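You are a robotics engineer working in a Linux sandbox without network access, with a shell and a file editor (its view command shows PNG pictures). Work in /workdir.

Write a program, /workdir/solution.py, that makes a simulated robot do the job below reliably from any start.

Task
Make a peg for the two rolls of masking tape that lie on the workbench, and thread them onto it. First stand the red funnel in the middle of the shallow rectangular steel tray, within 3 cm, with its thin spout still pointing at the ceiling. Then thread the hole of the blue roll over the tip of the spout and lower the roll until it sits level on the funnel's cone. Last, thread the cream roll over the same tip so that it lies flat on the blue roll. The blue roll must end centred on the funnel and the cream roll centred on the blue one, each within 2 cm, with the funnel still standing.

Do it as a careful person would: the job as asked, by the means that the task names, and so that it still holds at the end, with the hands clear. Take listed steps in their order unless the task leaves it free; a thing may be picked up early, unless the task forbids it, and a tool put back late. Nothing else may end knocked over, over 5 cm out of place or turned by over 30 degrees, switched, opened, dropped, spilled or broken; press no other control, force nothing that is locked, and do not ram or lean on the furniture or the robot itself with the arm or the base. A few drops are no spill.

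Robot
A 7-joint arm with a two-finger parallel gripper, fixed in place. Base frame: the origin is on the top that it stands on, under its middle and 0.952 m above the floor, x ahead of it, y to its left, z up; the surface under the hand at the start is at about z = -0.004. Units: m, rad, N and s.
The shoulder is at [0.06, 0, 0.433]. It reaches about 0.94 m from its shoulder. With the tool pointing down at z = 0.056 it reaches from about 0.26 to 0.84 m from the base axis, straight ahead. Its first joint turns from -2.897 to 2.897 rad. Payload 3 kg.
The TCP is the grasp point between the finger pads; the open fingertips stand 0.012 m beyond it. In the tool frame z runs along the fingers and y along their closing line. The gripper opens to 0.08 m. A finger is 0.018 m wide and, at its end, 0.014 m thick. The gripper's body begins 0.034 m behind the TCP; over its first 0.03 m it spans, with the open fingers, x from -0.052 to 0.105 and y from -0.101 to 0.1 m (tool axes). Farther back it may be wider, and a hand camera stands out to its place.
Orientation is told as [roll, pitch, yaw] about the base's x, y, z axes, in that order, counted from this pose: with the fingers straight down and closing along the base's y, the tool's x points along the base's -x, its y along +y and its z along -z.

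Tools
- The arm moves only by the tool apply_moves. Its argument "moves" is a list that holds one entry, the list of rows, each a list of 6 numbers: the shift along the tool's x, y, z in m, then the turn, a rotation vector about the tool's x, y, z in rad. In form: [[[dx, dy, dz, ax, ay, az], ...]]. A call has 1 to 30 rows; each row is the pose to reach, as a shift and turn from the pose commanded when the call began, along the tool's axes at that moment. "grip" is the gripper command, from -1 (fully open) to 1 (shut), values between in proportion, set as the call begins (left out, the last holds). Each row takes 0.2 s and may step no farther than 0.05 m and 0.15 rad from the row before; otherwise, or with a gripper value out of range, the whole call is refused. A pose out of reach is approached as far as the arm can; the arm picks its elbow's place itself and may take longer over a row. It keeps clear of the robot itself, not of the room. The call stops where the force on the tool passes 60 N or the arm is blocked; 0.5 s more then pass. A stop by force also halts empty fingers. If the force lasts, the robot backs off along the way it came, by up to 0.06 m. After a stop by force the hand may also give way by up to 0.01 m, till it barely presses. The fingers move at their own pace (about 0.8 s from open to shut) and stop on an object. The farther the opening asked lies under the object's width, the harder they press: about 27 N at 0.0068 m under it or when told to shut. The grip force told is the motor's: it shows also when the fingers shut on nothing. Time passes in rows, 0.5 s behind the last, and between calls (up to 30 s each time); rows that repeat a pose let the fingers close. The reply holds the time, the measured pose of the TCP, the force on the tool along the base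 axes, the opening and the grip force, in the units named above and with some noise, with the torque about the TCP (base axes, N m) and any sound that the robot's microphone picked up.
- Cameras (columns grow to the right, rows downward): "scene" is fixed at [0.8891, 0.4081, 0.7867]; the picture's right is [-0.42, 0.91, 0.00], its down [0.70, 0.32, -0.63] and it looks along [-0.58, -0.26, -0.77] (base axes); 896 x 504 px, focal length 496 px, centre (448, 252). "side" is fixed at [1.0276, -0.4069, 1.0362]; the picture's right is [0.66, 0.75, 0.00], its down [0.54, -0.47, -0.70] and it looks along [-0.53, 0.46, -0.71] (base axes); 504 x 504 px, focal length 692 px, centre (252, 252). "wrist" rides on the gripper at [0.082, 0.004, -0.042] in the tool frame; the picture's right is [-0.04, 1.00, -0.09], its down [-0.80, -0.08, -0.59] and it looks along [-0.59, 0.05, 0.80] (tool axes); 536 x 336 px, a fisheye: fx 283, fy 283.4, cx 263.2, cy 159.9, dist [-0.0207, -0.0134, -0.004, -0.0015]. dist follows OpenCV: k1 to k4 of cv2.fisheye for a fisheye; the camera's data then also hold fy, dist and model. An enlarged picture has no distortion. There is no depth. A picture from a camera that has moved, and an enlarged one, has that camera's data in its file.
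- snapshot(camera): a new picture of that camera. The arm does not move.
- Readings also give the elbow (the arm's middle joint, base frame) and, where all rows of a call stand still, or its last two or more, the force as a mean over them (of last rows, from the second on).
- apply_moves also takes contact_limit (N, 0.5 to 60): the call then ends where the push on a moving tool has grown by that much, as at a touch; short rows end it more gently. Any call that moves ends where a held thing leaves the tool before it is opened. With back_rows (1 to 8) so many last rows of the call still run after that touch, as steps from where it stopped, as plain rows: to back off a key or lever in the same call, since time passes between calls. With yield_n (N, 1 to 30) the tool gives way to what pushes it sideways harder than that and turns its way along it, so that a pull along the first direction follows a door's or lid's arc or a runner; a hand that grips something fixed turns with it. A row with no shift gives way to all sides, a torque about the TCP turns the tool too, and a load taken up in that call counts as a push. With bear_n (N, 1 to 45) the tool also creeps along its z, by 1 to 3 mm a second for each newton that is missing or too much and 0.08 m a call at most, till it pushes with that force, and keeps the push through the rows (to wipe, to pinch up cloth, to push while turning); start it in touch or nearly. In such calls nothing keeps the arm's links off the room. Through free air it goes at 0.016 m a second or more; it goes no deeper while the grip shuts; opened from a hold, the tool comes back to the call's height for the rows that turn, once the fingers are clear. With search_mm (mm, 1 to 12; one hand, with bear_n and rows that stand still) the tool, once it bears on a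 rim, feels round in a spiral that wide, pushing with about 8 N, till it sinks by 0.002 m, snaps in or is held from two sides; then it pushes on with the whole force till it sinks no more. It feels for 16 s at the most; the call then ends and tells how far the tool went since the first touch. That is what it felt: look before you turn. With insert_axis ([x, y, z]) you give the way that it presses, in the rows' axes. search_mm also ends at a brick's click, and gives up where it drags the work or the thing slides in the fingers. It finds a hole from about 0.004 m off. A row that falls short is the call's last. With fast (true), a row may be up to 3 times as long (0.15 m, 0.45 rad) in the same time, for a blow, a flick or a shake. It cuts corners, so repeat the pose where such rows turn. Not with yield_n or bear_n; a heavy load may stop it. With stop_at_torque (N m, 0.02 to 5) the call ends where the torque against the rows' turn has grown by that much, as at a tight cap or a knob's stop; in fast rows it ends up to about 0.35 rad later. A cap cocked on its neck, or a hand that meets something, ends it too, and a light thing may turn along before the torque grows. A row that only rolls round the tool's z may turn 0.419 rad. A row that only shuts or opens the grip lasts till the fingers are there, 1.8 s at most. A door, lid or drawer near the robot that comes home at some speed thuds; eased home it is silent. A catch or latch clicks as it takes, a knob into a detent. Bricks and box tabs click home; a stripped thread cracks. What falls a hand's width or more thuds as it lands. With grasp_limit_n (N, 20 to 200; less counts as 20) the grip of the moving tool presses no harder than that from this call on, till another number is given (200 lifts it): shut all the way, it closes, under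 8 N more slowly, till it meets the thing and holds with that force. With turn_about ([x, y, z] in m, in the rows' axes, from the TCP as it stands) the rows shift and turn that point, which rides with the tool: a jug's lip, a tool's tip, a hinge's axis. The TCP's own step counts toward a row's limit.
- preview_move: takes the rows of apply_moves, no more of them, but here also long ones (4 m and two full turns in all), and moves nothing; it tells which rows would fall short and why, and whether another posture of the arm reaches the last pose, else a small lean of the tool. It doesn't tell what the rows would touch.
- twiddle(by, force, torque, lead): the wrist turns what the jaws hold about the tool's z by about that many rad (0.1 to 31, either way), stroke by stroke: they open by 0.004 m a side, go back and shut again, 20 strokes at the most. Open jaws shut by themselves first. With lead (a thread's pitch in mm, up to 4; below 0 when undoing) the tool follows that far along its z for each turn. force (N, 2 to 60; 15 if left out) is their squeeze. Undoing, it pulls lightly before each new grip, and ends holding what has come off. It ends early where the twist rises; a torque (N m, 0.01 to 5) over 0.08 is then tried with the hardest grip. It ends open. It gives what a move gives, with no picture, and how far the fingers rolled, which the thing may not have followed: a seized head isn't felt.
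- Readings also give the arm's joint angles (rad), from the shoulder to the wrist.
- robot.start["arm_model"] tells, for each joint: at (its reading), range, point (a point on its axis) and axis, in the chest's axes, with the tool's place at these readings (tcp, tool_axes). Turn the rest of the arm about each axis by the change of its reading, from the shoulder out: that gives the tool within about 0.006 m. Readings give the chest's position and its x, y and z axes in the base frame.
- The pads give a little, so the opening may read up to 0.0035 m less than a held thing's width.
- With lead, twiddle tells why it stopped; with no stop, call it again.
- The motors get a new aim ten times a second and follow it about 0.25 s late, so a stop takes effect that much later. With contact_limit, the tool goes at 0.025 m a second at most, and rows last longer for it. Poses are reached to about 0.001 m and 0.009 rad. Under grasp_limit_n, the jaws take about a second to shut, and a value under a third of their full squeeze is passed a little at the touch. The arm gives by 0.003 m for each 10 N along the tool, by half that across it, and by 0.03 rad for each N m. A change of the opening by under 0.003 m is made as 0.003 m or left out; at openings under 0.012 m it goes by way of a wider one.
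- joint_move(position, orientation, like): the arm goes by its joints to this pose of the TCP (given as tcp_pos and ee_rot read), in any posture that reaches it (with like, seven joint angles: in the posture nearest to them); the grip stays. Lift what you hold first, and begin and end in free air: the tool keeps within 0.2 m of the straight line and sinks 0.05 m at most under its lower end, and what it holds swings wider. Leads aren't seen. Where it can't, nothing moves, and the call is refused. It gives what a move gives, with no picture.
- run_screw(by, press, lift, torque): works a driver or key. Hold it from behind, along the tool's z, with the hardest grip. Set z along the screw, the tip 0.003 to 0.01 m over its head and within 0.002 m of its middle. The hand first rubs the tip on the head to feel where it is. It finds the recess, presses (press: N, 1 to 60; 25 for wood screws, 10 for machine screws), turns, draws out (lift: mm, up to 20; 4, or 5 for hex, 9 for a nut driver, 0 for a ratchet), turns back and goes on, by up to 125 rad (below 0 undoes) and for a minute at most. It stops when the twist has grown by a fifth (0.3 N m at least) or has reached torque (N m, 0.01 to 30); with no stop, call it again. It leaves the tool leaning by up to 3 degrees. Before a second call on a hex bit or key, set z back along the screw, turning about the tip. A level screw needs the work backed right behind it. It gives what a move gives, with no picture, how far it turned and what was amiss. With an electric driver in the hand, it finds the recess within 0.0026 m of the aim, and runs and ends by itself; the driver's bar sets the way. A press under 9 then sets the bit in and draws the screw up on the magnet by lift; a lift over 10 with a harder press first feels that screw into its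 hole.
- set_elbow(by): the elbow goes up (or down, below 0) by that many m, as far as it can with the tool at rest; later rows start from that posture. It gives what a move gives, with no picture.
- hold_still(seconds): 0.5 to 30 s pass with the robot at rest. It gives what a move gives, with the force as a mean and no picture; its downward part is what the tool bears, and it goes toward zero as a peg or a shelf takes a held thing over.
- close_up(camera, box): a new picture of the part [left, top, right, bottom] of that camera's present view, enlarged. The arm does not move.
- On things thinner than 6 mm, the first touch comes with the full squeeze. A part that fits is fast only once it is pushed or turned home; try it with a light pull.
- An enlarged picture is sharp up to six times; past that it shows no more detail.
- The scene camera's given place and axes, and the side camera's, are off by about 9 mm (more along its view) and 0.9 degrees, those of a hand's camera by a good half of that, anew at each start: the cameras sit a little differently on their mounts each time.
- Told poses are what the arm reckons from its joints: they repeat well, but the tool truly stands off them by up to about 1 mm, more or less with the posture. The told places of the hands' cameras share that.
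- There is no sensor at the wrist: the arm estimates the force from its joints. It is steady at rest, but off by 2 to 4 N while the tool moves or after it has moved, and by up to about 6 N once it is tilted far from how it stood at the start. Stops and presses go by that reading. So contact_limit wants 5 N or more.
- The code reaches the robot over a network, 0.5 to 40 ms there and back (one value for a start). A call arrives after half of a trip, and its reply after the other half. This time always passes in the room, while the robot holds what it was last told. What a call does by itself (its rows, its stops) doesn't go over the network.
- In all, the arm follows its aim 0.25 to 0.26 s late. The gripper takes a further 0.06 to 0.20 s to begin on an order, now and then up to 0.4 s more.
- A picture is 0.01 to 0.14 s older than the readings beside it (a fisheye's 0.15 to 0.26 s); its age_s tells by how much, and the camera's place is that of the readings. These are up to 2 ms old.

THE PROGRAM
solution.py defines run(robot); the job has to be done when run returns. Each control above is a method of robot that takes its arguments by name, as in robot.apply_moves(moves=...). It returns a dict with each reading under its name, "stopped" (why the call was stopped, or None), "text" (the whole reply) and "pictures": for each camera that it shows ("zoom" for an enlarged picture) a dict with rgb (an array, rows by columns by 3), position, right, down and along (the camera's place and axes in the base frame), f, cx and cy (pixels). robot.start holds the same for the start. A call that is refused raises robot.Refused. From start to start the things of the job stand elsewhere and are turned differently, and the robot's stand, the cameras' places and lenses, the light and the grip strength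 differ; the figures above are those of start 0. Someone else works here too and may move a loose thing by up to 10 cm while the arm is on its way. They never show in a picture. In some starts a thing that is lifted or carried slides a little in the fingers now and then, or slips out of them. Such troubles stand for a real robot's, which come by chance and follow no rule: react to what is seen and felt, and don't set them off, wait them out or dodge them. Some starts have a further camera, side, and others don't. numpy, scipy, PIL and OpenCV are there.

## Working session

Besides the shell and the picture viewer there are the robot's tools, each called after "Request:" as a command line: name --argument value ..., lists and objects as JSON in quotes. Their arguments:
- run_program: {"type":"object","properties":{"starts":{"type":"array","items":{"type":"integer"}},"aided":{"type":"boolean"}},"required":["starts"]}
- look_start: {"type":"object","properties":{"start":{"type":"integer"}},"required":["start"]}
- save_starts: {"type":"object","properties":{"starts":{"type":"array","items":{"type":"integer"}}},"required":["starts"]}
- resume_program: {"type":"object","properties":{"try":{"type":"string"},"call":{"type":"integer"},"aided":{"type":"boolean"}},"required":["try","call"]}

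Start 0 reads:
t: 0.0
tcp_pos: [0.2985, 0.3321, 0.3187]
ee_rot: [0.0, 0.0, 0.003]
wrist_force: [0.0, 0.0, 0.0]
moment: [0.0, 0.0, 0.0]
grip_width: 0.08
grasp_force: 0.0
joint angles: [0.92, -0.239, 0.031, 2.66, 0.01, 0.721, 0.939]
elbow: [0.0609, 0.0061, 0.76]
chest position: [0.0003, -0.0, 0.433]
chest axes: [[1.0, -0.0004, 0.0], [0.0004, 1.0, 0.0], [0.0, 0.0, 1.0]]
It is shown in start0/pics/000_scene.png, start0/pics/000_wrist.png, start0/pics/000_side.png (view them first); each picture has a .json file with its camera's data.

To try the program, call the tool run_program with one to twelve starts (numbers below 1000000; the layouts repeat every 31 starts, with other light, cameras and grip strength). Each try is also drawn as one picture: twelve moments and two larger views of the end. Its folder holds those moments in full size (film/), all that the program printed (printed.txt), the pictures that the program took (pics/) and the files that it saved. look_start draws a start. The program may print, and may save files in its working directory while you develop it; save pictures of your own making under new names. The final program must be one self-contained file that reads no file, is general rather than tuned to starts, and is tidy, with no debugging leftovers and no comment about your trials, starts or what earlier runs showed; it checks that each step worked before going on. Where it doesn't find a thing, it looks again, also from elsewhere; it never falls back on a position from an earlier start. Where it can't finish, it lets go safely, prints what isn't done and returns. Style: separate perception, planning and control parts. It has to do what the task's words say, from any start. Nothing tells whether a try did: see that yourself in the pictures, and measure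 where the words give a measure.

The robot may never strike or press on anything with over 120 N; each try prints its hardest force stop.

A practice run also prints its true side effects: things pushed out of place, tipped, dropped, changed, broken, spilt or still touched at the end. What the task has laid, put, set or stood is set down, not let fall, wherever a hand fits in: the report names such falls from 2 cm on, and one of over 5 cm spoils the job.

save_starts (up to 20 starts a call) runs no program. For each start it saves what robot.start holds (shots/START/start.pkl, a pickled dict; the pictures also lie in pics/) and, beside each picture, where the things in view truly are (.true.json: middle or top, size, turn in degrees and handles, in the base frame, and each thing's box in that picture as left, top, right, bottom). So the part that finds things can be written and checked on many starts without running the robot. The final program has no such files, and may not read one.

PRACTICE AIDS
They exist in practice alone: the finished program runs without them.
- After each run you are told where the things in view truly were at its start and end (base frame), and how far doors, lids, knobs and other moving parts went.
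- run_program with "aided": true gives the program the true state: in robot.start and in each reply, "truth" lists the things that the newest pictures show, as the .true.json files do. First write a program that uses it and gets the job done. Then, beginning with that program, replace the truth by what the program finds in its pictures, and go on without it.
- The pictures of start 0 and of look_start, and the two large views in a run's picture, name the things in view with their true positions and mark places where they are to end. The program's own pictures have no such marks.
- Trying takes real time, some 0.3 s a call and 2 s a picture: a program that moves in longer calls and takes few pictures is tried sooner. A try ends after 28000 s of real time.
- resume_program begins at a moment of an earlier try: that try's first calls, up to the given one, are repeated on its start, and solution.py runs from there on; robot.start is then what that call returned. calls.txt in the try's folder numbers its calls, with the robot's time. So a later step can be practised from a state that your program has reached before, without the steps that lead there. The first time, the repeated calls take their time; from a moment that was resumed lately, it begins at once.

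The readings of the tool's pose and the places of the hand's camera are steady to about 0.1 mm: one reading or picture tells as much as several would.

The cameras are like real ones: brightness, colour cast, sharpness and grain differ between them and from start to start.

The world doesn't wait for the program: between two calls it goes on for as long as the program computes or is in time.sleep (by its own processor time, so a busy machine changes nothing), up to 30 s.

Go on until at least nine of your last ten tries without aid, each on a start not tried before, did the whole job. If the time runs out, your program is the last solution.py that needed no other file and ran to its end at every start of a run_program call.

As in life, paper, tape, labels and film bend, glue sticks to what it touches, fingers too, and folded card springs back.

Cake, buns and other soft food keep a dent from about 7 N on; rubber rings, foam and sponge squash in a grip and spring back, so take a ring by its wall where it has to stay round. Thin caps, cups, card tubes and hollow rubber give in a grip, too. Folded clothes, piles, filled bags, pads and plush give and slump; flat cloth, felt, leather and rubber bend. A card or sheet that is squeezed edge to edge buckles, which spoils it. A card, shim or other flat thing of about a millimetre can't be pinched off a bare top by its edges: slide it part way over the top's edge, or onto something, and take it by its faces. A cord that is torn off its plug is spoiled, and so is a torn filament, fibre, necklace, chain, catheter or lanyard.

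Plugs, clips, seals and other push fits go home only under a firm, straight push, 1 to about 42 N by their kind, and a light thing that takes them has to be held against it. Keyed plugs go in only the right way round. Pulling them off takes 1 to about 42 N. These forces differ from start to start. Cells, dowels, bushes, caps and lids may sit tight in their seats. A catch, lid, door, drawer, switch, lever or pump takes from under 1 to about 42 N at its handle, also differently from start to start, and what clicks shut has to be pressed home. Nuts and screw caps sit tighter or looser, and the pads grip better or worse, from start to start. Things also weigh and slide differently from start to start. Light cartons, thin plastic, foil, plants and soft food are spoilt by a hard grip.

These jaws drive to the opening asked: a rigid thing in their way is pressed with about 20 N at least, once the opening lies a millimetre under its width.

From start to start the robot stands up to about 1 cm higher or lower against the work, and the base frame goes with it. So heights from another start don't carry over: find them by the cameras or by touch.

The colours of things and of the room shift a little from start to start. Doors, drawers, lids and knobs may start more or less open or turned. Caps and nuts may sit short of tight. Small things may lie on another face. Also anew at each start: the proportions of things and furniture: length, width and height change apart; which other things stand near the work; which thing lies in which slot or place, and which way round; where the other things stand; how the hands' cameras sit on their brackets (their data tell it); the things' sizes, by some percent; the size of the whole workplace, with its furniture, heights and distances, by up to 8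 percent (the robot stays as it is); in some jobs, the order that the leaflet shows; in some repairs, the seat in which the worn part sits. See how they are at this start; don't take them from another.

```bash
cd /workdir && ls -laR . | head -50 && cat start0/pics/*.json && nproc && free -g && python3 -c "import cv2, scipy, numpy; print(cv2.__version__, scipy.__version__, numpy.__version__)"
```

```text
.:
total 16
drwxr-xr-x  4 agent agent 4096 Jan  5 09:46 .
drwxr-xr-x 22 root  root  4096 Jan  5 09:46 ..
drwxr-xr-x  2 agent agent 4096 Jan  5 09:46 pics
drwxr-xr-x  3 agent agent 4096 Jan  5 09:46 start0

./pics:
total 8
drwxr-xr-x 2 agent agent 4096 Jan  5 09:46 .
drwxr-xr-x 4 agent agent 4096 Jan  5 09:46 ..

./start0:
total 12
drwxr-xr-x 3 agent agent 4096 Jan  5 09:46 .
drwxr-xr-x 4 agent agent 4096 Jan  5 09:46 ..
drwxr-xr-x 2 agent agent 4096 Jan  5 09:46 pics

./start0/pics:
total 1372
drwxr-xr-x 2 agent agent   4096 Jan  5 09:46 .
drwxr-xr-x 3 agent agent   4096 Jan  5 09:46 ..
-rw-r--r-- 1 agent agent    197 Jan  1  1970 000_scene.json
-rw-r--r-- 1 agent agent 682745 Jan  1  1970 000_scene.png
-rw-r--r-- 1 agent agent    197 Jan  1  1970 000_side.json
-rw-r--r-- 1 agent agent 420639 Jan  1  1970 000_side.png
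-rw-r--r-- 1 agent agent    276 Jan  1  1970 000_wrist.json
-rw-r--r-- 1 agent agent 276218 Jan  1  1970 000_wrist.png
{"position": [0.8891, 0.4081, 0.7867], "right": [-0.4174, 0.9087, 0.0], "down": [0.7029, 0.3228, -0.6338], "along": [-0.576, -0.2646, -0.7735], "f": 495.5, "cx": 448.0, "cy": 252.0, "age_s": 0.023}{"position": [1.0276, -0.4069, 1.0362], "right": [0.6581, 0.7529, 0.0], "down": [0.5366, -0.469, -0.7015], "along": [-0.5282, 0.4617, -0.7126], "f": 692.4, "cx": 252.0, "cy": 252.0, "age_s": 0.025}{"position": [0.2168, 0.3354, 0.3608], "right": [0.0329, 0.9957, 0.0861], "down": [0.8034, -0.0776, 0.5904], "along": [0.5945, 0.0498, -0.8025], "f": 283.0, "cx": 263.2, "cy": 159.9, "fy": 283.4, "dist": [-0.0207, -0.0134, -0.004, -0.0015], "model": "fisheye", "age_s": 0.183}2
               total        used        free      shared  buff/cache   available
Mem:               3           0           3           0           0           3
Swap:              0           0           0
4.12.0 1.16.1 2.3.5
```

View /workdir/start0/pics/000_scene.png

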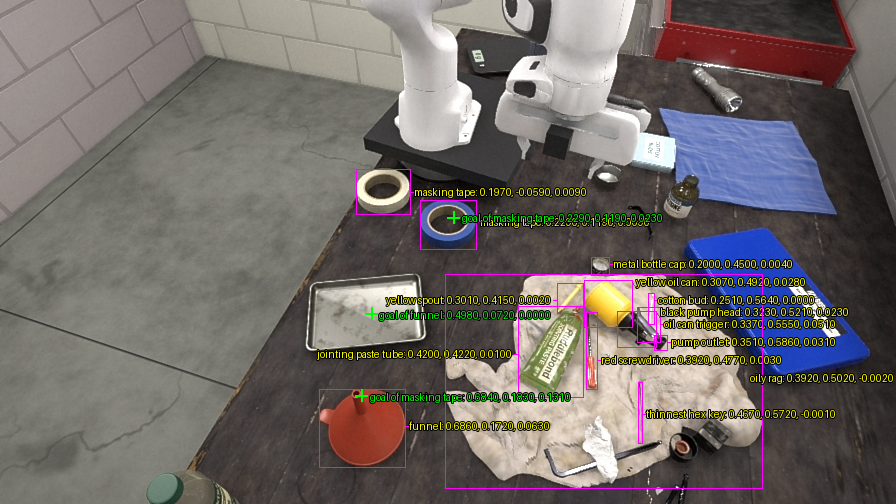

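View /workdir/start0/pics/000_wrist.png

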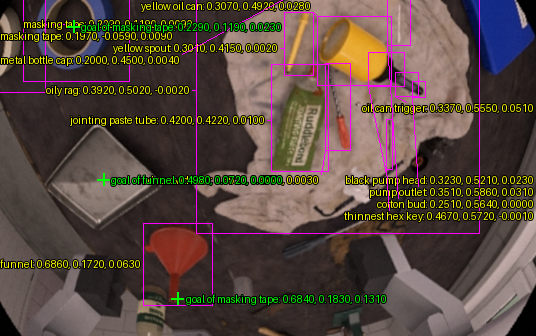

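View /workdir/start0/pics/000_side.png

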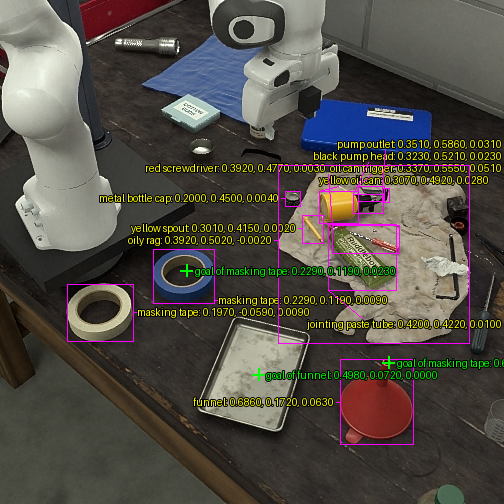

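Request:
save_starts --starts '[0,1,2,3,4,5,6,7,8,9,10,11,12,13,14,15,16,17,18,19]'

```text
shots/0: start.pkl, pics/000_scene.true.json, pics/000_wrist.true.json, pics/000_side.true.json
shots/1: start.pkl, pics/000_scene.true.json, pics/000_wrist.true.json, pics/000_side.true.json
shots/2: start.pkl, pics/000_scene.true.json, pics/000_wrist.true.json, pics/000_side.true.json
shots/3: start.pkl, pics/000_scene.true.json, pics/000_wrist.true.json, pics/000_side.true.json
shots/4: start.pkl, pics/000_scene.true.json, pics/000_wrist.true.json, pics/000_side.true.json
shots/5: start.pkl, pics/000_scene.true.json, pics/000_wrist.true.json, pics/000_side.true.json
shots/6: start.pkl, pics/000_scene.true.json, pics/000_wrist.true.json, pics/000_side.true.json
shots/7: start.pkl, pics/000_scene.true.json, pics/000_wrist.true.json, pics/000_side.true.json
shots/8: start.pkl, pics/000_scene.true.json, pics/000_wrist.true.json, pics/000_side.true.json
shots/9: start.pkl, pics/000_scene.true.json, pics/000_wrist.true.json, pics/000_side.true.json
shots/10: start.pkl, pics/000_scene.true.json, pics/000_wrist.true.json, pics/000_side.true.json
shots/11: start.pkl, pics/000_scene.true.json, pics/000_wrist.true.json, pics/000_side.true.json
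shots/12: start.pkl, pics/000_scene.true.json, pics/000_wrist.true.json, pics/000_side.true.json
shots/13: start.pkl, pics/000_scene.true.json, pics/000_wrist.true.json, pics/000_side.true.json
shots/14: start.pkl, pics/000_scene.true.json, pics/000_wrist.true.json, pics/000_side.true.json
shots/15: start.pkl, pics/000_scene.true.json, pics/000_wrist.true.json, pics/000_side.true.json
shots/16: start.pkl, pics/000_scene.true.json, pics/000_wrist.true.json, pics/000_side.true.json
shots/17: start.pkl, pics/000_scene.true.json, pics/000_wrist.true.json, pics/000_side.true.json
shots/18: start.pkl, pics/000_scene.true.json, pics/000_wrist.true.json, pics/000_side.true.json
shots/19: start.pkl, pics/000_scene.true.json, pics/000_wrist.true.json, pics/000_side.true.json
```

```bash
cd /workdir && ls shots/0 shots/0/pics && cat shots/0/pics/000_scene.true.json && python3 -c "
import pickle
d=pickle.load(open('shots/0/start.pkl','rb'))
for k,v in d.items():
    if k=='pictures':
        for c,p in v.items():
            print(c,{a:(b.shape if a=='rgb' else b) for a,b in p.items()})
    else: print(k,v)
"
```

```text
shots/0:
pics
start.pkl

shots/0/pics:
000_scene.json
000_scene.png
000_scene.true.json
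000_side.json
000_side.png
000_side.true.json
000_wrist.json
000_wrist.png
000_wrist.true.json
{"time_s": 0.0, "things": [{"name": "funnel", "centre": [0.686, 0.172, 0.063], "size": [0.145, 0.124, 0.135], "yaw": -80.0, "tilt": 0, "foot_top_z": [-0.004, 0.13], "box": [319, 389, 405, 467]}, {"name": "drip tray", "top": [0.498, 0.072, 0.0], "size": [0.202, 0.138], "yaw": -59.0}, {"name": "masking tape", "centre": [0.229, 0.119, 0.009], "size": [0.121, 0.121, 0.027], "yaw": -140.0, "tilt": 0, "foot_top_z": [-0.004, 0.022], "box": [420, 200, 476, 249]}, {"name": "masking tape", "centre": [0.197, -0.059, 0.009], "size": [0.121, 0.121, 0.027], "yaw": -84.0, "tilt": 0, "foot_top_z": [-0.004, 0.022], "box": [356, 169, 410, 214]}, {"name": "yellow oil can", "centre": [0.307, 0.492, 0.028], "size": [0.064, 0.064, 0.081], "yaw": 110.0, "tilt": 91, "foot_top_z": [-0.005, 0.061], "box": [584, 280, 632, 327]}, {"name": "yellow spout", "centre": [0.301, 0.415, 0.002], "size": [0.011, 0.013, 0.087], "yaw": -28.0, "tilt": 92, "foot_top_z": [-0.005, 0.008], "box": [557, 283, 583, 313]}, {"name": "jointing paste tube", "centre": [0.42, 0.422, 0.01], "size": [0.04, 0.061, 0.173], "yaw": -11.0, "tilt": 85, "foot_top_z": [-0.018, 0.038], "box": [518, 306, 583, 397]}, {"name": "oil can trigger", "centre": [0.337, 0.555, 0.051], "moves": "turns", "axis": [0.88, -0.47, 0.02], "pivot": [0.35, 0.574, 0.044], "now": -0.0, "shut_open": [0.0, 12.0], "box": [637, 307, 660, 342]}, {"name": "metal bottle cap", "centre": [0.2, 0.45, 0.004], "size": [0.033, 0.033, 0.018], "yaw": 7.0, "tilt": 180, "foot_top_z": [-0.004, 0.013], "box": [591, 257, 609, 275]}, {"name": "black pump head", "centre": [0.323, 0.521, 0.023], "size": [0.051, 0.042, 0.128], "yaw": 111.0, "tilt": 91, "foot_top_z": [-0.004, 0.05], "box":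 [617, 311, 656, 347]}, {"name": "red screwdriver", "centre": [0.392, 0.477, 0.003], "size": [0.014, 0.014, 0.156], "yaw": 171.0, "tilt": 88, "foot_top_z": [-0.007, 0.012], "box": [586, 312, 597, 389]}, {"name": "oily rag", "centre": [0.392, 0.502, -0.002], "corners": [[0.402, 0.731, -0.004], [0.169, 0.558, -0.003], [0.48, 0.274, -0.004], [0.616, 0.415, -0.004]], "top_z": 0.026, "own_corners": [[0.273, 0.341, -0.004], [0.597, 0.364, -0.004], [0.424, 0.72, -0.004], [0.169, 0.558, -0.003]], "lies_open": 1.0, "box": [445, 274, 762, 488]}, {"name": "pump outlet", "centre": [0.351, 0.586, 0.031], "moves": "turns", "axis": [0.47, 0.88, -0.02], "pivot": [0.351, 0.586, 0.022], "now": -0.0, "shut_open": [0.0, 4.0], "box": [654, 335, 667, 350]}, {"name": "cotton bud", "centre": [0.251, 0.564, 0.0], "size": [0.005, 0.006, 0.084], "yaw": -47.0, "tilt": 90, "foot_top_z": [-0.003, 0.003], "box": [648, 293, 654, 324]}, {"name": "thinnest hex key", "centre": [0.467, 0.572, -0.001], "size": [0.004, 0.028, 0.122], "yaw": 87.0, "tilt": 90, "foot_top_z": [-0.003, 0.001], "box": [638, 382, 642, 443]}]}stopped None
text t: 0.0
tcp_pos: [0.2985, 0.3321, 0.3187]
ee_rot: [0.0, 0.0, 0.003]
wrist_force: [0.0, 0.0, 0.0]
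moment: [0.0, 0.0, 0.0]
grip_width: 0.08
grasp_force: 0.0
joint angles: [0.92, -0.239, 0.031, 2.66, 0.01, 0.721, 0.939]
elbow: [0.0609, 0.0061, 0.76]
chest position: [0.0003, -0.0, 0.433]
chest axes: [[1.0, -0.0004, 0.0], [0.0004, 1.0, 0.0], [0.0, 0.0, 1.0]]
t 0.0
tcp_pos [0.2985, 0.3321, 0.3187]
ee_rot [0.0, 0.0, 0.003]
wrist_force [0.0, 0.0, 0.0]
moment [0.0, 0.0, 0.0]
grip_width 0.08
grasp_force 0.0
joint angles [0.92, -0.239, 0.031, 2.66, 0.01, 0.721, 0.939]
elbow [0.0609, 0.0061, 0.76]
chest position [0.0003, -0.0, 0.433]
chest axes [[1.0, -0.0004, 0.0], [0.0004, 1.0, 0.0], [0.0, 0.0, 1.0]]
scene {'position': array([0.8891, 0.4081, 0.7867]), 'right': array([-0.4174,  0.9087,  0.    ]), 'down': array([ 0.7029,  0.3228, -0.6338]), 'along': array([-0.576 , -0.2646, -0.7735]), 'f': 495.5, 'cx': 448.0, 'cy': 252.0, 'age_s': 0.023, 'rgb': (504, 896, 3)}
wrist {'position': array([0.2168, 0.3354, 0.3608]), 'right': array([0.0329, 0.9957, 0.0861]), 'down': array([ 0.8034, -0.0776,  0.5904]), 'along': array([ 0.5945,  0.0498, -0.8025]), 'f': 283.0, 'cx': 263.2, 'cy': 159.9, 'fy': 283.4, 'dist': array([-0.0207, -0.0134, -0.004 , -0.0015]), 'model': 'fisheye', 'age_s': 0.183, 'rgb': (336, 536, 3)}
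side {'position': array([ 1.0276, -0.4069,  1.0362]), 'right': array([0.6581, 0.7529, 0.    ]), 'down': array([ 0.5366, -0.469 , -0.7015]), 'along': array([-0.5282,  0.4617, -0.7126]), 'f': 692.4, 'cx': 252.0, 'cy': 252.0, 'age_s': 0.025, 'rgb': (504, 504, 3)}
arm_model {'at': [0.91944, -0.23894, 0.03054, 2.65918, 0.00977, 0.72117, 0.93881], 'range': [[-2.86234, 2.86234], [-1.72788, 1.72788], [-2.86234, 2.86234], [0.10472, 3.03687], [-2.86234, 2.86234], [-0.57596, 3.12414], [-3.64774, 2.07694]], 'point': [[0.06, 0.0, 0.0], [0.06, 0.0, 0.0], [0.0147, -0.0595, 0.3071], [0.0612, 0.0058, 0.3266], [0.2463, 0.2613, 0.0927], [0.2463, 0.2613, 0.0927], [0.2982, 0.3324, -0.0143]], 'axis': [[0.0, 0.0, 1.0], [-0.7953, 0.6062, 0.0], [-0.1434, -0.1882, 0.9716], [-0.8129, 0.5823, -0.0072], [0.3889, 0.5336, -0.751], [-0.8087, 0.5882, -0.0008], [0.0007, -0.0004, -1.0]], 'slides': [False, False, False, False, False, False, False], 'tcp': [0.2983, 0.3324, -0.1143], 'tool_axes': [[-1.0, -0.003, -0.0007], [-0.003, 1.0, -0.0004], [0.0007, -0.0004, -1.0]]}
```

```bash
cd /workdir && python3 -c "
import pickle,json,cv2,numpy as np
ims=[]
for s in range(20):
    d=pickle.load(open(f'shots/{s}/start.pkl','rb'))
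    t=json.load(open(f'shots/{s}/pics/000_scene.true.json'))
    print(s,d['tcp_pos'],d['ee_rot'],list(d['pictures']),d['pictures']['scene']['position'],d['pictures']['scene']['f'])
    for x in t['things']:
        if x['name'] in('funnel','drip tray','masking tape'): print('   ',{k:v for k,v in x.items()})
    ims.append(d['pictures']['scene']['rgb'][...,::-1])
for k in range(0,20,4):
    cv2.imwrite(f'pics/m{k//4}.png',np.vstack([np.hstack(ims[k:k+2]),np.hstack(ims[k+2:k+4])]))
"
```

```text
0 [0.2985, 0.3321, 0.3187] [0.0, 0.0, 0.003] ['scene', 'wrist', 'side'] [0.8891 0.4081 0.7867] 495.5
    {'name': 'funnel', 'centre': [0.686, 0.172, 0.063], 'size': [0.145, 0.124, 0.135], 'yaw': -80.0, 'tilt': 0, 'foot_top_z': [-0.004, 0.13], 'box': [319, 389, 405, 467]}
    {'name': 'drip tray', 'top': [0.498, 0.072, 0.0], 'size': [0.202, 0.138], 'yaw': -59.0}
    {'name': 'masking tape', 'centre': [0.229, 0.119, 0.009], 'size': [0.121, 0.121, 0.027], 'yaw': -140.0, 'tilt': 0, 'foot_top_z': [-0.004, 0.022], 'box': [420, 200, 476, 249]}
    {'name': 'masking tape', 'centre': [0.197, -0.059, 0.009], 'size': [0.121, 0.121, 0.027], 'yaw': -84.0, 'tilt': 0, 'foot_top_z': [-0.004, 0.022], 'box': [356, 169, 410, 214]}
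1 [0.4207, 0.1694, 0.2774] [0.0, -0.002, -0.002] ['scene', 'wrist', 'side'] [ 0.6394 -0.5983  0.6756] 674.6
    {'name': 'funnel', 'centre': [0.638, 0.519, 0.059], 'size': [0.135, 0.115, 0.125], 'yaw': -168.0, 'tilt': 0, 'foot_top_z': [-0.004, 0.121], 'box': [652, 210, 730, 290]}
    {'name': 'drip tray', 'top': [0.557, 0.207, 0.0], 'size': [0.188, 0.128], 'yaw': -123.0}
    {'name': 'masking tape', 'centre': [0.465, 0.337, 0.009], 'size': [0.112, 0.112, 0.025], 'yaw': -123.0, 'tilt': 0, 'foot_top_z': [-0.004, 0.021], 'box': [538, 272, 607, 323]}
    {'name': 'masking tape', 'centre': [0.314, -0.046, 0.009], 'size': [0.112, 0.112, 0.025], 'yaw': -42.0, 'tilt': 0, 'foot_top_z': [-0.004, 0.021], 'box': [340, 386, 426, 463]}
2 [0.4214, -0.2403, 0.3588] [-0.003, 0.0, 0.0] ['scene', 'wrist', 'side'] [ 0.7672 -0.7605  0.8016] 582.1
    {'name': 'funnel', 'centre': [0.651, -0.469, 0.051], 'size': [0.131, 0.111, 0.121], 'yaw': -162.0, 'tilt': 0, 'foot_top_z': [-0.01, 0.111], 'box': [445, 412, 537, 494]}
    {'name': 'drip tray', 'top': [0.417, -0.306, -0.006], 'size': [0.182, 0.124], 'yaw': -78.0}
    {'name': 'masking tape', 'centre': [0.258, -0.066, 0.003], 'size': [0.108, 0.108, 0.024], 'yaw': 54.0, 'tilt': 0, 'foot_top_z': [-0.01, 0.015], 'box': [393, 158, 447, 204]}
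    {'name': 'masking tape', 'centre': [0.174, -0.163, 0.003], 'size': [0.108, 0.108, 0.024], 'yaw': -19.0, 'tilt': 0, 'foot_top_z': [-0.01, 0.015], 'box': [329, 171, 386, 218]}
3 [0.4851, -0.0053, 0.3165] [0.0, 0.0, 0.001] ['scene', 'wrist', 'side'] [1.2646 0.1025 0.8095] 692.4
    {'name': 'funnel', 'centre': [0.797, 0.418, 0.059], 'size': [0.146, 0.124, 0.135], 'yaw': 63.0, 'tilt': 0, 'foot_top_z': [-0.008, 0.127], 'box': [566, 396, 676, 504]}
    {'name': 'drip tray', 'top': [0.694, 0.157, -0.004], 'size': [0.203, 0.138], 'yaw': 36.0}
    {'name': 'masking tape', 'centre': [0.23, -0.155, 0.005], 'size': [0.121, 0.121, 0.027], 'yaw': -121.0, 'tilt': 0, 'foot_top_z': [-0.008, 0.019], 'box': [181, 213, 252, 266]}
    {'name': 'masking tape', 'centre': [0.339, 0.097, 0.005], 'size': [0.121, 0.121, 0.027], 'yaw': -67.0, 'tilt': 0, 'foot_top_z': [-0.008, 0.019], 'box': [323, 235, 392, 291]}
4 [0.4076, -0.2627, 0.3282] [0.0, 0.0, 0.002] ['scene', 'wrist', 'side'] [0.9806 0.3387 0.9674] 489.4
    {'name': 'funnel', 'centre': [0.268, -0.029, 0.064], 'size': [0.145, 0.124, 0.135], 'yaw': -132.0, 'tilt': 0, 'foot_top_z': [-0.003, 0.131], 'box': [490, 149, 540, 207]}
    {'name': 'drip tray', 'top': [0.537, 0.087, 0.001], 'size': [0.202, 0.138], 'yaw': -149.0}
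    {'name': 'masking tape', 'centre': [0.787, -0.059, 0.01], 'size': [0.121, 0.121, 0.027], 'yaw': 116.0, 'tilt': 0, 'foot_top_z': [-0.003, 0.024], 'box': [331, 294, 391, 353]}
    {'name': 'masking tape', 'centre': [0.948, 0.014, 0.01], 'size': [0.121, 0.121, 0.027], 'yaw': -2.0, 'tilt': 0, 'foot_top_z': [-0.003, 0.024], 'box': [296, 373, 362, 440]}
5 [0.475, -0.0987, 0.3271] [0.0, 0.0, 0.0] ['scene', 'wrist', 'side'] [0.6814 0.5551 0.8572] 692.4
    {'name': 'funnel', 'centre': [0.824, -0.019, 0.062], 'size': [0.141, 0.12, 0.131], 'yaw': 98.0, 'tilt': 0, 'foot_top_z': [-0.003, 0.128], 'box': [161, 352, 249, 455]}
    {'name': 'drip tray', 'top': [0.584, -0.063, 0.001], 'size': [0.197, 0.134], 'yaw': -73.0}
    {'name': 'masking tape', 'centre': [0.251, 0.092, 0.01], 'size': [0.117, 0.117, 0.026], 'yaw': 131.0, 'tilt': 0, 'foot_top_z': [-0.003, 0.023], 'box': [562, 307, 643, 381]}
    {'name': 'masking tape', 'centre': [0.241, -0.104, 0.01], 'size': [0.117, 0.117, 0.026], 'yaw': 164.0, 'tilt': 0, 'foot_top_z': [-0.003, 0.023], 'box': [512, 222, 583, 285]}
6 [-0.0102, 0.4178, 0.3455] [-0.004, 0.0, 0.004] ['scene', 'wrist', 'side'] [0.1796 1.1276 0.7741] 692.4
    {'name': 'funnel', 'centre': [0.563, 0.664, 0.058], 'size': [0.145, 0.123, 0.134], 'yaw': 157.0, 'tilt': 0, 'foot_top_z': [-0.009, 0.125], 'box': [181, 349, 269, 460]}
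    {'name': 'drip tray', 'top': [0.466, 0.452, -0.005], 'size': [0.202, 0.137], 'yaw': 29.0}
    {'name': 'masking tape', 'centre': [0.175, 0.33, 0.005], 'size': [0.12, 0.12, 0.027], 'yaw': -7.0, 'tilt': 0, 'foot_top_z': [-0.009, 0.018], 'box': [523, 256, 603, 323]}
    {'name': 'masking tape', 'centre': [0.258, 0.131, 0.005], 'size': [0.12, 0.12, 0.027], 'yaw': -127.0, 'tilt': 0, 'foot_top_z': [-0.009, 0.018], 'box': [493, 178, 562, 232]}
7 [-0.1444, -0.3624, 0.344] [0.003, 0.0, 0.002] ['scene', 'wrist', 'side'] [ 0.7383 -1.0824  1.0241] 692.4
    {'name': 'funnel', 'centre': [0.072, -0.836, 0.049], 'size': [0.126, 0.107, 0.117], 'yaw': -159.0, 'tilt': 0, 'foot_top_z': [-0.009, 0.108], 'box': [274, 373, 340, 444]}
    {'name': 'drip tray', 'top': [0.041, -0.511, -0.006], 'size': [0.176, 0.12], 'yaw': 34.0}
    {'name': 'masking tape', 'centre': [0.101, -0.21, 0.002], 'size': [0.105, 0.105, 0.023], 'yaw': -28.0, 'tilt': 0, 'foot_top_z': [-0.009, 0.014], 'box': [544, 238, 596, 281]}
    {'name': 'masking tape', 'centre': [-0.059, -0.206, 0.002], 'size': [0.105, 0.105, 0.023], 'yaw': -119.0, 'tilt': 0, 'foot_top_z': [-0.009, 0.014], 'box': [495, 199, 543, 238]}
8 [0.3859, 0.3444, 0.35] [0.0, 0.0, 0.0] ['scene', 'wrist', 'side'] [ 0.8385 -0.1892  0.8593] 692.4
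    {'name': 'funnel', 'centre': [0.61, 0.414, 0.053], 'size': [0.131, 0.111, 0.121], 'yaw': -138.0, 'tilt': 0, 'foot_top_z': [-0.007, 0.114], 'box': [617, 258, 707, 343]}
    {'name': 'drip tray', 'top': [0.483, 0.179, -0.003], 'size': [0.182, 0.124], 'yaw': -14.0}
    {'name': 'masking tape', 'centre': [0.302, 0.066, 0.005], 'size': [0.108, 0.108, 0.024], 'yaw': 167.0, 'tilt': 0, 'foot_top_z': [-0.007, 0.017], 'box': [314, 268, 389, 337]}
    {'name': 'masking tape', 'centre': [0.416, -0.033, 0.005], 'size': [0.108, 0.108, 0.024], 'yaw': -103.0, 'tilt': 0, 'foot_top_z': [-0.007, 0.017], 'box': [299, 354, 381, 434]}
9 [0.1041, -0.4154, 0.3331] [0.0, 0.0, 0.0] ['scene', 'wrist', 'side'] [ 0.9166 -0.0329  0.6486] 692.4
    {'name': 'funnel', 'centre': [0.57, -0.671, 0.064], 'size': [0.143, 0.122, 0.132], 'yaw': -88.0, 'tilt': 0, 'foot_top_z': [-0.002, 0.13], 'box': [165, 342, 264, 463]}
    {'name': 'drip tray', 'top': [0.286, -0.555, 0.002], 'size': [0.199, 0.136], 'yaw': -173.0}
    {'name': 'masking tape', 'centre': [0.193, -0.324, 0.011], 'size': [0.119, 0.119, 0.026], 'yaw': 169.0, 'tilt': 0, 'foot_top_z': [-0.002, 0.024], 'box': [545, 333, 633, 403]}
    {'name': 'masking tape', 'centre': [0.018, -0.435, 0.011], 'size': [0.119, 0.119, 0.026], 'yaw': 138.0, 'tilt': 0, 'foot_top_z': [-0.002, 0.024], 'box': [539, 260, 613, 313]}
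10 [0.3253, 0.3729, 0.3661] [0.0, 0.0, -0.002] ['scene', 'wrist', 'side'] [-0.1774  0.8653  0.6708] 692.4
    {'name': 'funnel', 'centre': [0.303, 0.138, 0.062], 'size': [0.143, 0.122, 0.132], 'yaw': 121.0, 'tilt': 0, 'foot_top_z': [-0.004, 0.128], 'box': [589, 262, 672, 371]}
    {'name': 'drip tray', 'top': [0.367, 0.355, 0.0], 'size': [0.199, 0.135], 'yaw': 141.0}
    {'name': 'masking tape', 'centre': [0.699, 0.489, 0.009], 'size': [0.118, 0.118, 0.026], 'yaw': -179.0, 'tilt': 0, 'foot_top_z': [-0.004, 0.022], 'box': [258, 270, 334, 325]}
    {'name': 'masking tape', 'centre': [0.561, 0.618, 0.009], 'size': [0.118, 0.118, 0.026], 'yaw': -67.0, 'tilt': 0, 'foot_top_z': [-0.004, 0.022], 'box': [214, 340, 304, 413]}
11 [0.3109, 0.3731, 0.2846] [0.0, 0.0, -0.002] ['scene', 'wrist', 'side'] [0.0378 0.9822 0.7274] 692.4
    {'name': 'funnel', 'centre': [0.469, 0.602, 0.055], 'size': [0.127, 0.108, 0.118], 'yaw': 12.0, 'tilt': 0, 'foot_top_z': [-0.004, 0.114], 'box': [174, 349, 274, 451]}
    {'name': 'drip tray', 'top': [0.343, 0.296, 0.0], 'size': [0.177, 0.12], 'yaw': -122.0}
    {'name': 'masking tape', 'centre': [0.129, 0.287, 0.008], 'size': [0.105, 0.105, 0.024], 'yaw': -55.0, 'tilt': 0, 'foot_top_z': [-0.004, 0.02], 'box': [512, 271, 587, 336]}
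    {'name': 'masking tape', 'centre': [0.212, 0.141, 0.008], 'size': [0.105, 0.105, 0.024], 'yaw': -161.0, 'tilt': 0, 'foot_top_z': [-0.004, 0.02], 'box': [488, 203, 554, 256]}
12 [0.1482, 0.4282, 0.3037] [0.0, 0.0, 0.0] ['scene', 'wrist', 'side'] [0.8175 0.9319 0.692 ] 692.4
    {'name': 'funnel', 'centre': [0.287, 0.773, 0.055], 'size': [0.138, 0.118, 0.128], 'yaw': 77.0, 'tilt': 0, 'foot_top_z': [-0.009, 0.119], 'box': [549, 400, 649, 504]}
    {'name': 'drip tray', 'top': [0.339, 0.558, -0.005], 'size': [0.193, 0.131], 'yaw': 59.0}
    {'name': 'masking tape', 'centre': [0.255, 0.38, 0.004], 'size': [0.115, 0.115, 0.026], 'yaw': -8.0, 'tilt': 0, 'foot_top_z': [-0.009, 0.017], 'box': [331, 306, 410, 371]}
    {'name': 'masking tape', 'centre': [0.282, 0.169, 0.004], 'size': [0.115, 0.115, 0.026], 'yaw': -83.0, 'tilt': 0, 'foot_top_z': [-0.009, 0.017], 'box': [221, 270, 297, 326]}
13 [0.4592, -0.1571, 0.3823] [0.0, 0.0, 0.0] ['scene', 'wrist', 'side'] [0.8745 0.5641 0.9271] 455.7
    {'name': 'funnel', 'centre': [0.595, 0.486, 0.066], 'size': [0.145, 0.124, 0.134], 'yaw': 69.0, 'tilt': 0, 'foot_top_z': [-0.001, 0.134], 'box': [481, 395, 544, 469]}
    {'name': 'drip tray', 'top': [0.524, 0.111, 0.004], 'size': [0.202, 0.138], 'yaw': 136.0}
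    {'name': 'masking tape', 'centre': [0.273, 0.043, 0.013], 'size': [0.12, 0.12, 0.027], 'yaw': -151.0, 'tilt': 0, 'foot_top_z': [-0.001, 0.026], 'box': [431, 202, 478, 243]}
    {'name': 'masking tape', 'centre': [0.283, -0.209, 0.013], 'size': [0.12, 0.12, 0.027], 'yaw': 65.0, 'tilt': 0, 'foot_top_z': [-0.001, 0.026], 'box': [364, 162, 407, 198]}
14 [0.4586, 0.321, 0.3215] [0.0, 0.0, 0.0] ['scene', 'wrist', 'side'] [ 0.757  -0.2049  0.7545] 692.4
    {'name': 'funnel', 'centre': [0.234, 0.158, 0.055], 'size': [0.13, 0.111, 0.12], 'yaw': 146.0, 'tilt': 0, 'foot_top_z': [-0.005, 0.115], 'box': [269, 301, 351, 398]}
    {'name': 'drip tray', 'top': [0.372, 0.311, -0.001], 'size': [0.181, 0.123], 'yaw': 58.0}
    {'name': 'masking tape', 'centre': [0.543, 0.407, 0.007], 'size': [0.108, 0.108, 0.024], 'yaw': -139.0, 'tilt': 0, 'foot_top_z': [-0.005, 0.019], 'box': [555, 317, 636, 390]}
    {'name': 'masking tape', 'centre': [0.46, 0.529, 0.007], 'size': [0.108, 0.108, 0.024], 'yaw': -71.0, 'tilt': 0, 'foot_top_z': [-0.005, 0.019], 'box': [550, 249, 623, 309]}
15 [0.1051, -0.537, 0.2748] [0.0, 0.0, 0.002] ['scene', 'wrist', 'side'] [-0.3557 -1.0449  0.7708] 692.4
    {'name': 'funnel', 'centre': [0.425, -0.757, 0.062], 'size': [0.141, 0.12, 0.131], 'yaw': 33.0, 'tilt': 0, 'foot_top_z': [-0.003, 0.127], 'box': [645, 281, 727, 377]}
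    {'name': 'drip tray', 'top': [0.203, -0.568, 0.001], 'size': [0.196, 0.134], 'yaw': -172.0}
    {'name': 'masking tape', 'centre': [0.031, -0.222, 0.01], 'size': [0.117, 0.117, 0.026], 'yaw': 124.0, 'tilt': 0, 'foot_top_z': [-0.003, 0.023], 'box': [239, 254, 313, 312]}
    {'name': 'masking tape', 'centre': [-0.161, -0.298, 0.01], 'size': [0.117, 0.117, 0.026], 'yaw': -144.0, 'tilt': 0, 'foot_top_z': [-0.003, 0.023], 'box': [146, 331, 234, 403]}
16 [0.4946, -0.1149, 0.3046] [0.0, -0.002, -0.002] ['scene', 'wrist', 'side'] [0.9058 0.368  0.8573] 532.7
    {'name': 'funnel', 'centre': [0.807, 0.083, 0.051], 'size': [0.127, 0.108, 0.118], 'yaw': 103.0, 'tilt': 0, 'foot_top_z': [-0.008, 0.11], 'box': [306, 383, 383, 453]}
    {'name': 'drip tray', 'top': [0.556, 0.014, -0.004], 'size': [0.177, 0.12], 'yaw': 14.0}
    {'name': 'masking tape', 'centre': [0.31, 0.135, 0.004], 'size': [0.105, 0.105, 0.024], 'yaw': -157.0, 'tilt': 0, 'foot_top_z': [-0.008, 0.016], 'box': [513, 202, 571, 253]}
    {'name': 'masking tape', 'centre': [0.27, -0.025, 0.004], 'size': [0.105, 0.105, 0.024], 'yaw': -24.0, 'tilt': 0, 'foot_top_z': [-0.008, 0.016], 'box': [459, 154, 511, 200]}
17 [-0.0146, -0.4144, 0.2715] [0.0, 0.0, 0.001] ['scene', 'wrist', 'side'] [ 1.1202 -0.6332  0.9483] 692.4
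    {'name': 'funnel', 'centre': [0.368, -0.69, 0.059], 'size': [0.135, 0.115, 0.125], 'yaw': -17.0, 'tilt': 0, 'foot_top_z': [-0.004, 0.121], 'box': [294, 335, 362, 425]}
    {'name': 'drip tray', 'top': [0.134, -0.533, 0.0], 'size': [0.188, 0.128], 'yaw': -43.0}
    {'name': 'masking tape', 'centre': [0.013, -0.328, 0.009], 'size': [0.112, 0.112, 0.025], 'yaw': 139.0, 'tilt': 0, 'foot_top_z': [-0.004, 0.021], 'box': [459, 210, 512, 252]}
    {'name': 'masking tape', 'centre': [-0.082, -0.196, 0.009], 'size': [0.112, 0.112, 0.025], 'yaw': 20.0, 'tilt': 0, 'foot_top_z': [-0.004, 0.021], 'box': [508, 179, 558, 217]}
18 [0.4631, 0.1434, 0.3388] [0.0, 0.0, 0.0] ['scene', 'wrist', 'side'] [ 0.9753 -0.1002  0.8662] 692.4
    {'name': 'funnel', 'centre': [0.617, 0.393, 0.059], 'size': [0.145, 0.123, 0.134], 'yaw': 140.0, 'tilt': 0, 'foot_top_z': [-0.008, 0.126], 'box': [642, 334, 730, 429]}
    {'name': 'drip tray', 'top': [0.55, 0.138, -0.004], 'size': [0.202, 0.137], 'yaw': -156.0}
    {'name': 'masking tape', 'centre': [0.317, 0.169, 0.005], 'size': [0.12, 0.12, 0.027], 'yaw': -134.0, 'tilt': 0, 'foot_top_z': [-0.008, 0.019], 'box': [434, 234, 508, 301]}
    {'name': 'masking tape', 'centre': [0.257, -0.213, 0.005], 'size': [0.12, 0.12, 0.027], 'yaw': -40.0, 'tilt': 0, 'foot_top_z': [-0.008, 0.019], 'box': [188, 265, 270, 337]}
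19 [0.4764, -0.087, 0.2963] [0.0, 0.002, -0.002] ['scene', 'wrist', 'side'] [1.5003 0.2456 0.9511] 692.4
    {'name': 'funnel', 'centre': [0.859, 0.126, 0.06], 'size': [0.145, 0.124, 0.134], 'yaw': 138.0, 'tilt': 0, 'foot_top_z': [-0.007, 0.127], 'box': [398, 388, 479, 477]}
    {'name': 'drip tray', 'top': [0.601, 0.042, -0.003], 'size': [0.202, 0.138], 'yaw': 103.0}
    {'name': 'masking tape', 'centre': [0.229, 0.149, 0.006], 'size': [0.12, 0.12, 0.027], 'yaw': -42.0, 'tilt': 0, 'foot_top_z': [-0.007, 0.019], 'box': [474, 184, 527, 225]}
    {'name': 'masking tape', 'centre': [0.34, -0.033, 0.006], 'size': [0.12, 0.12, 0.027], 'yaw': 38.0, 'tilt': 0, 'foot_top_z': [-0.007, 0.019], 'box': [384, 205, 439, 248]}
```

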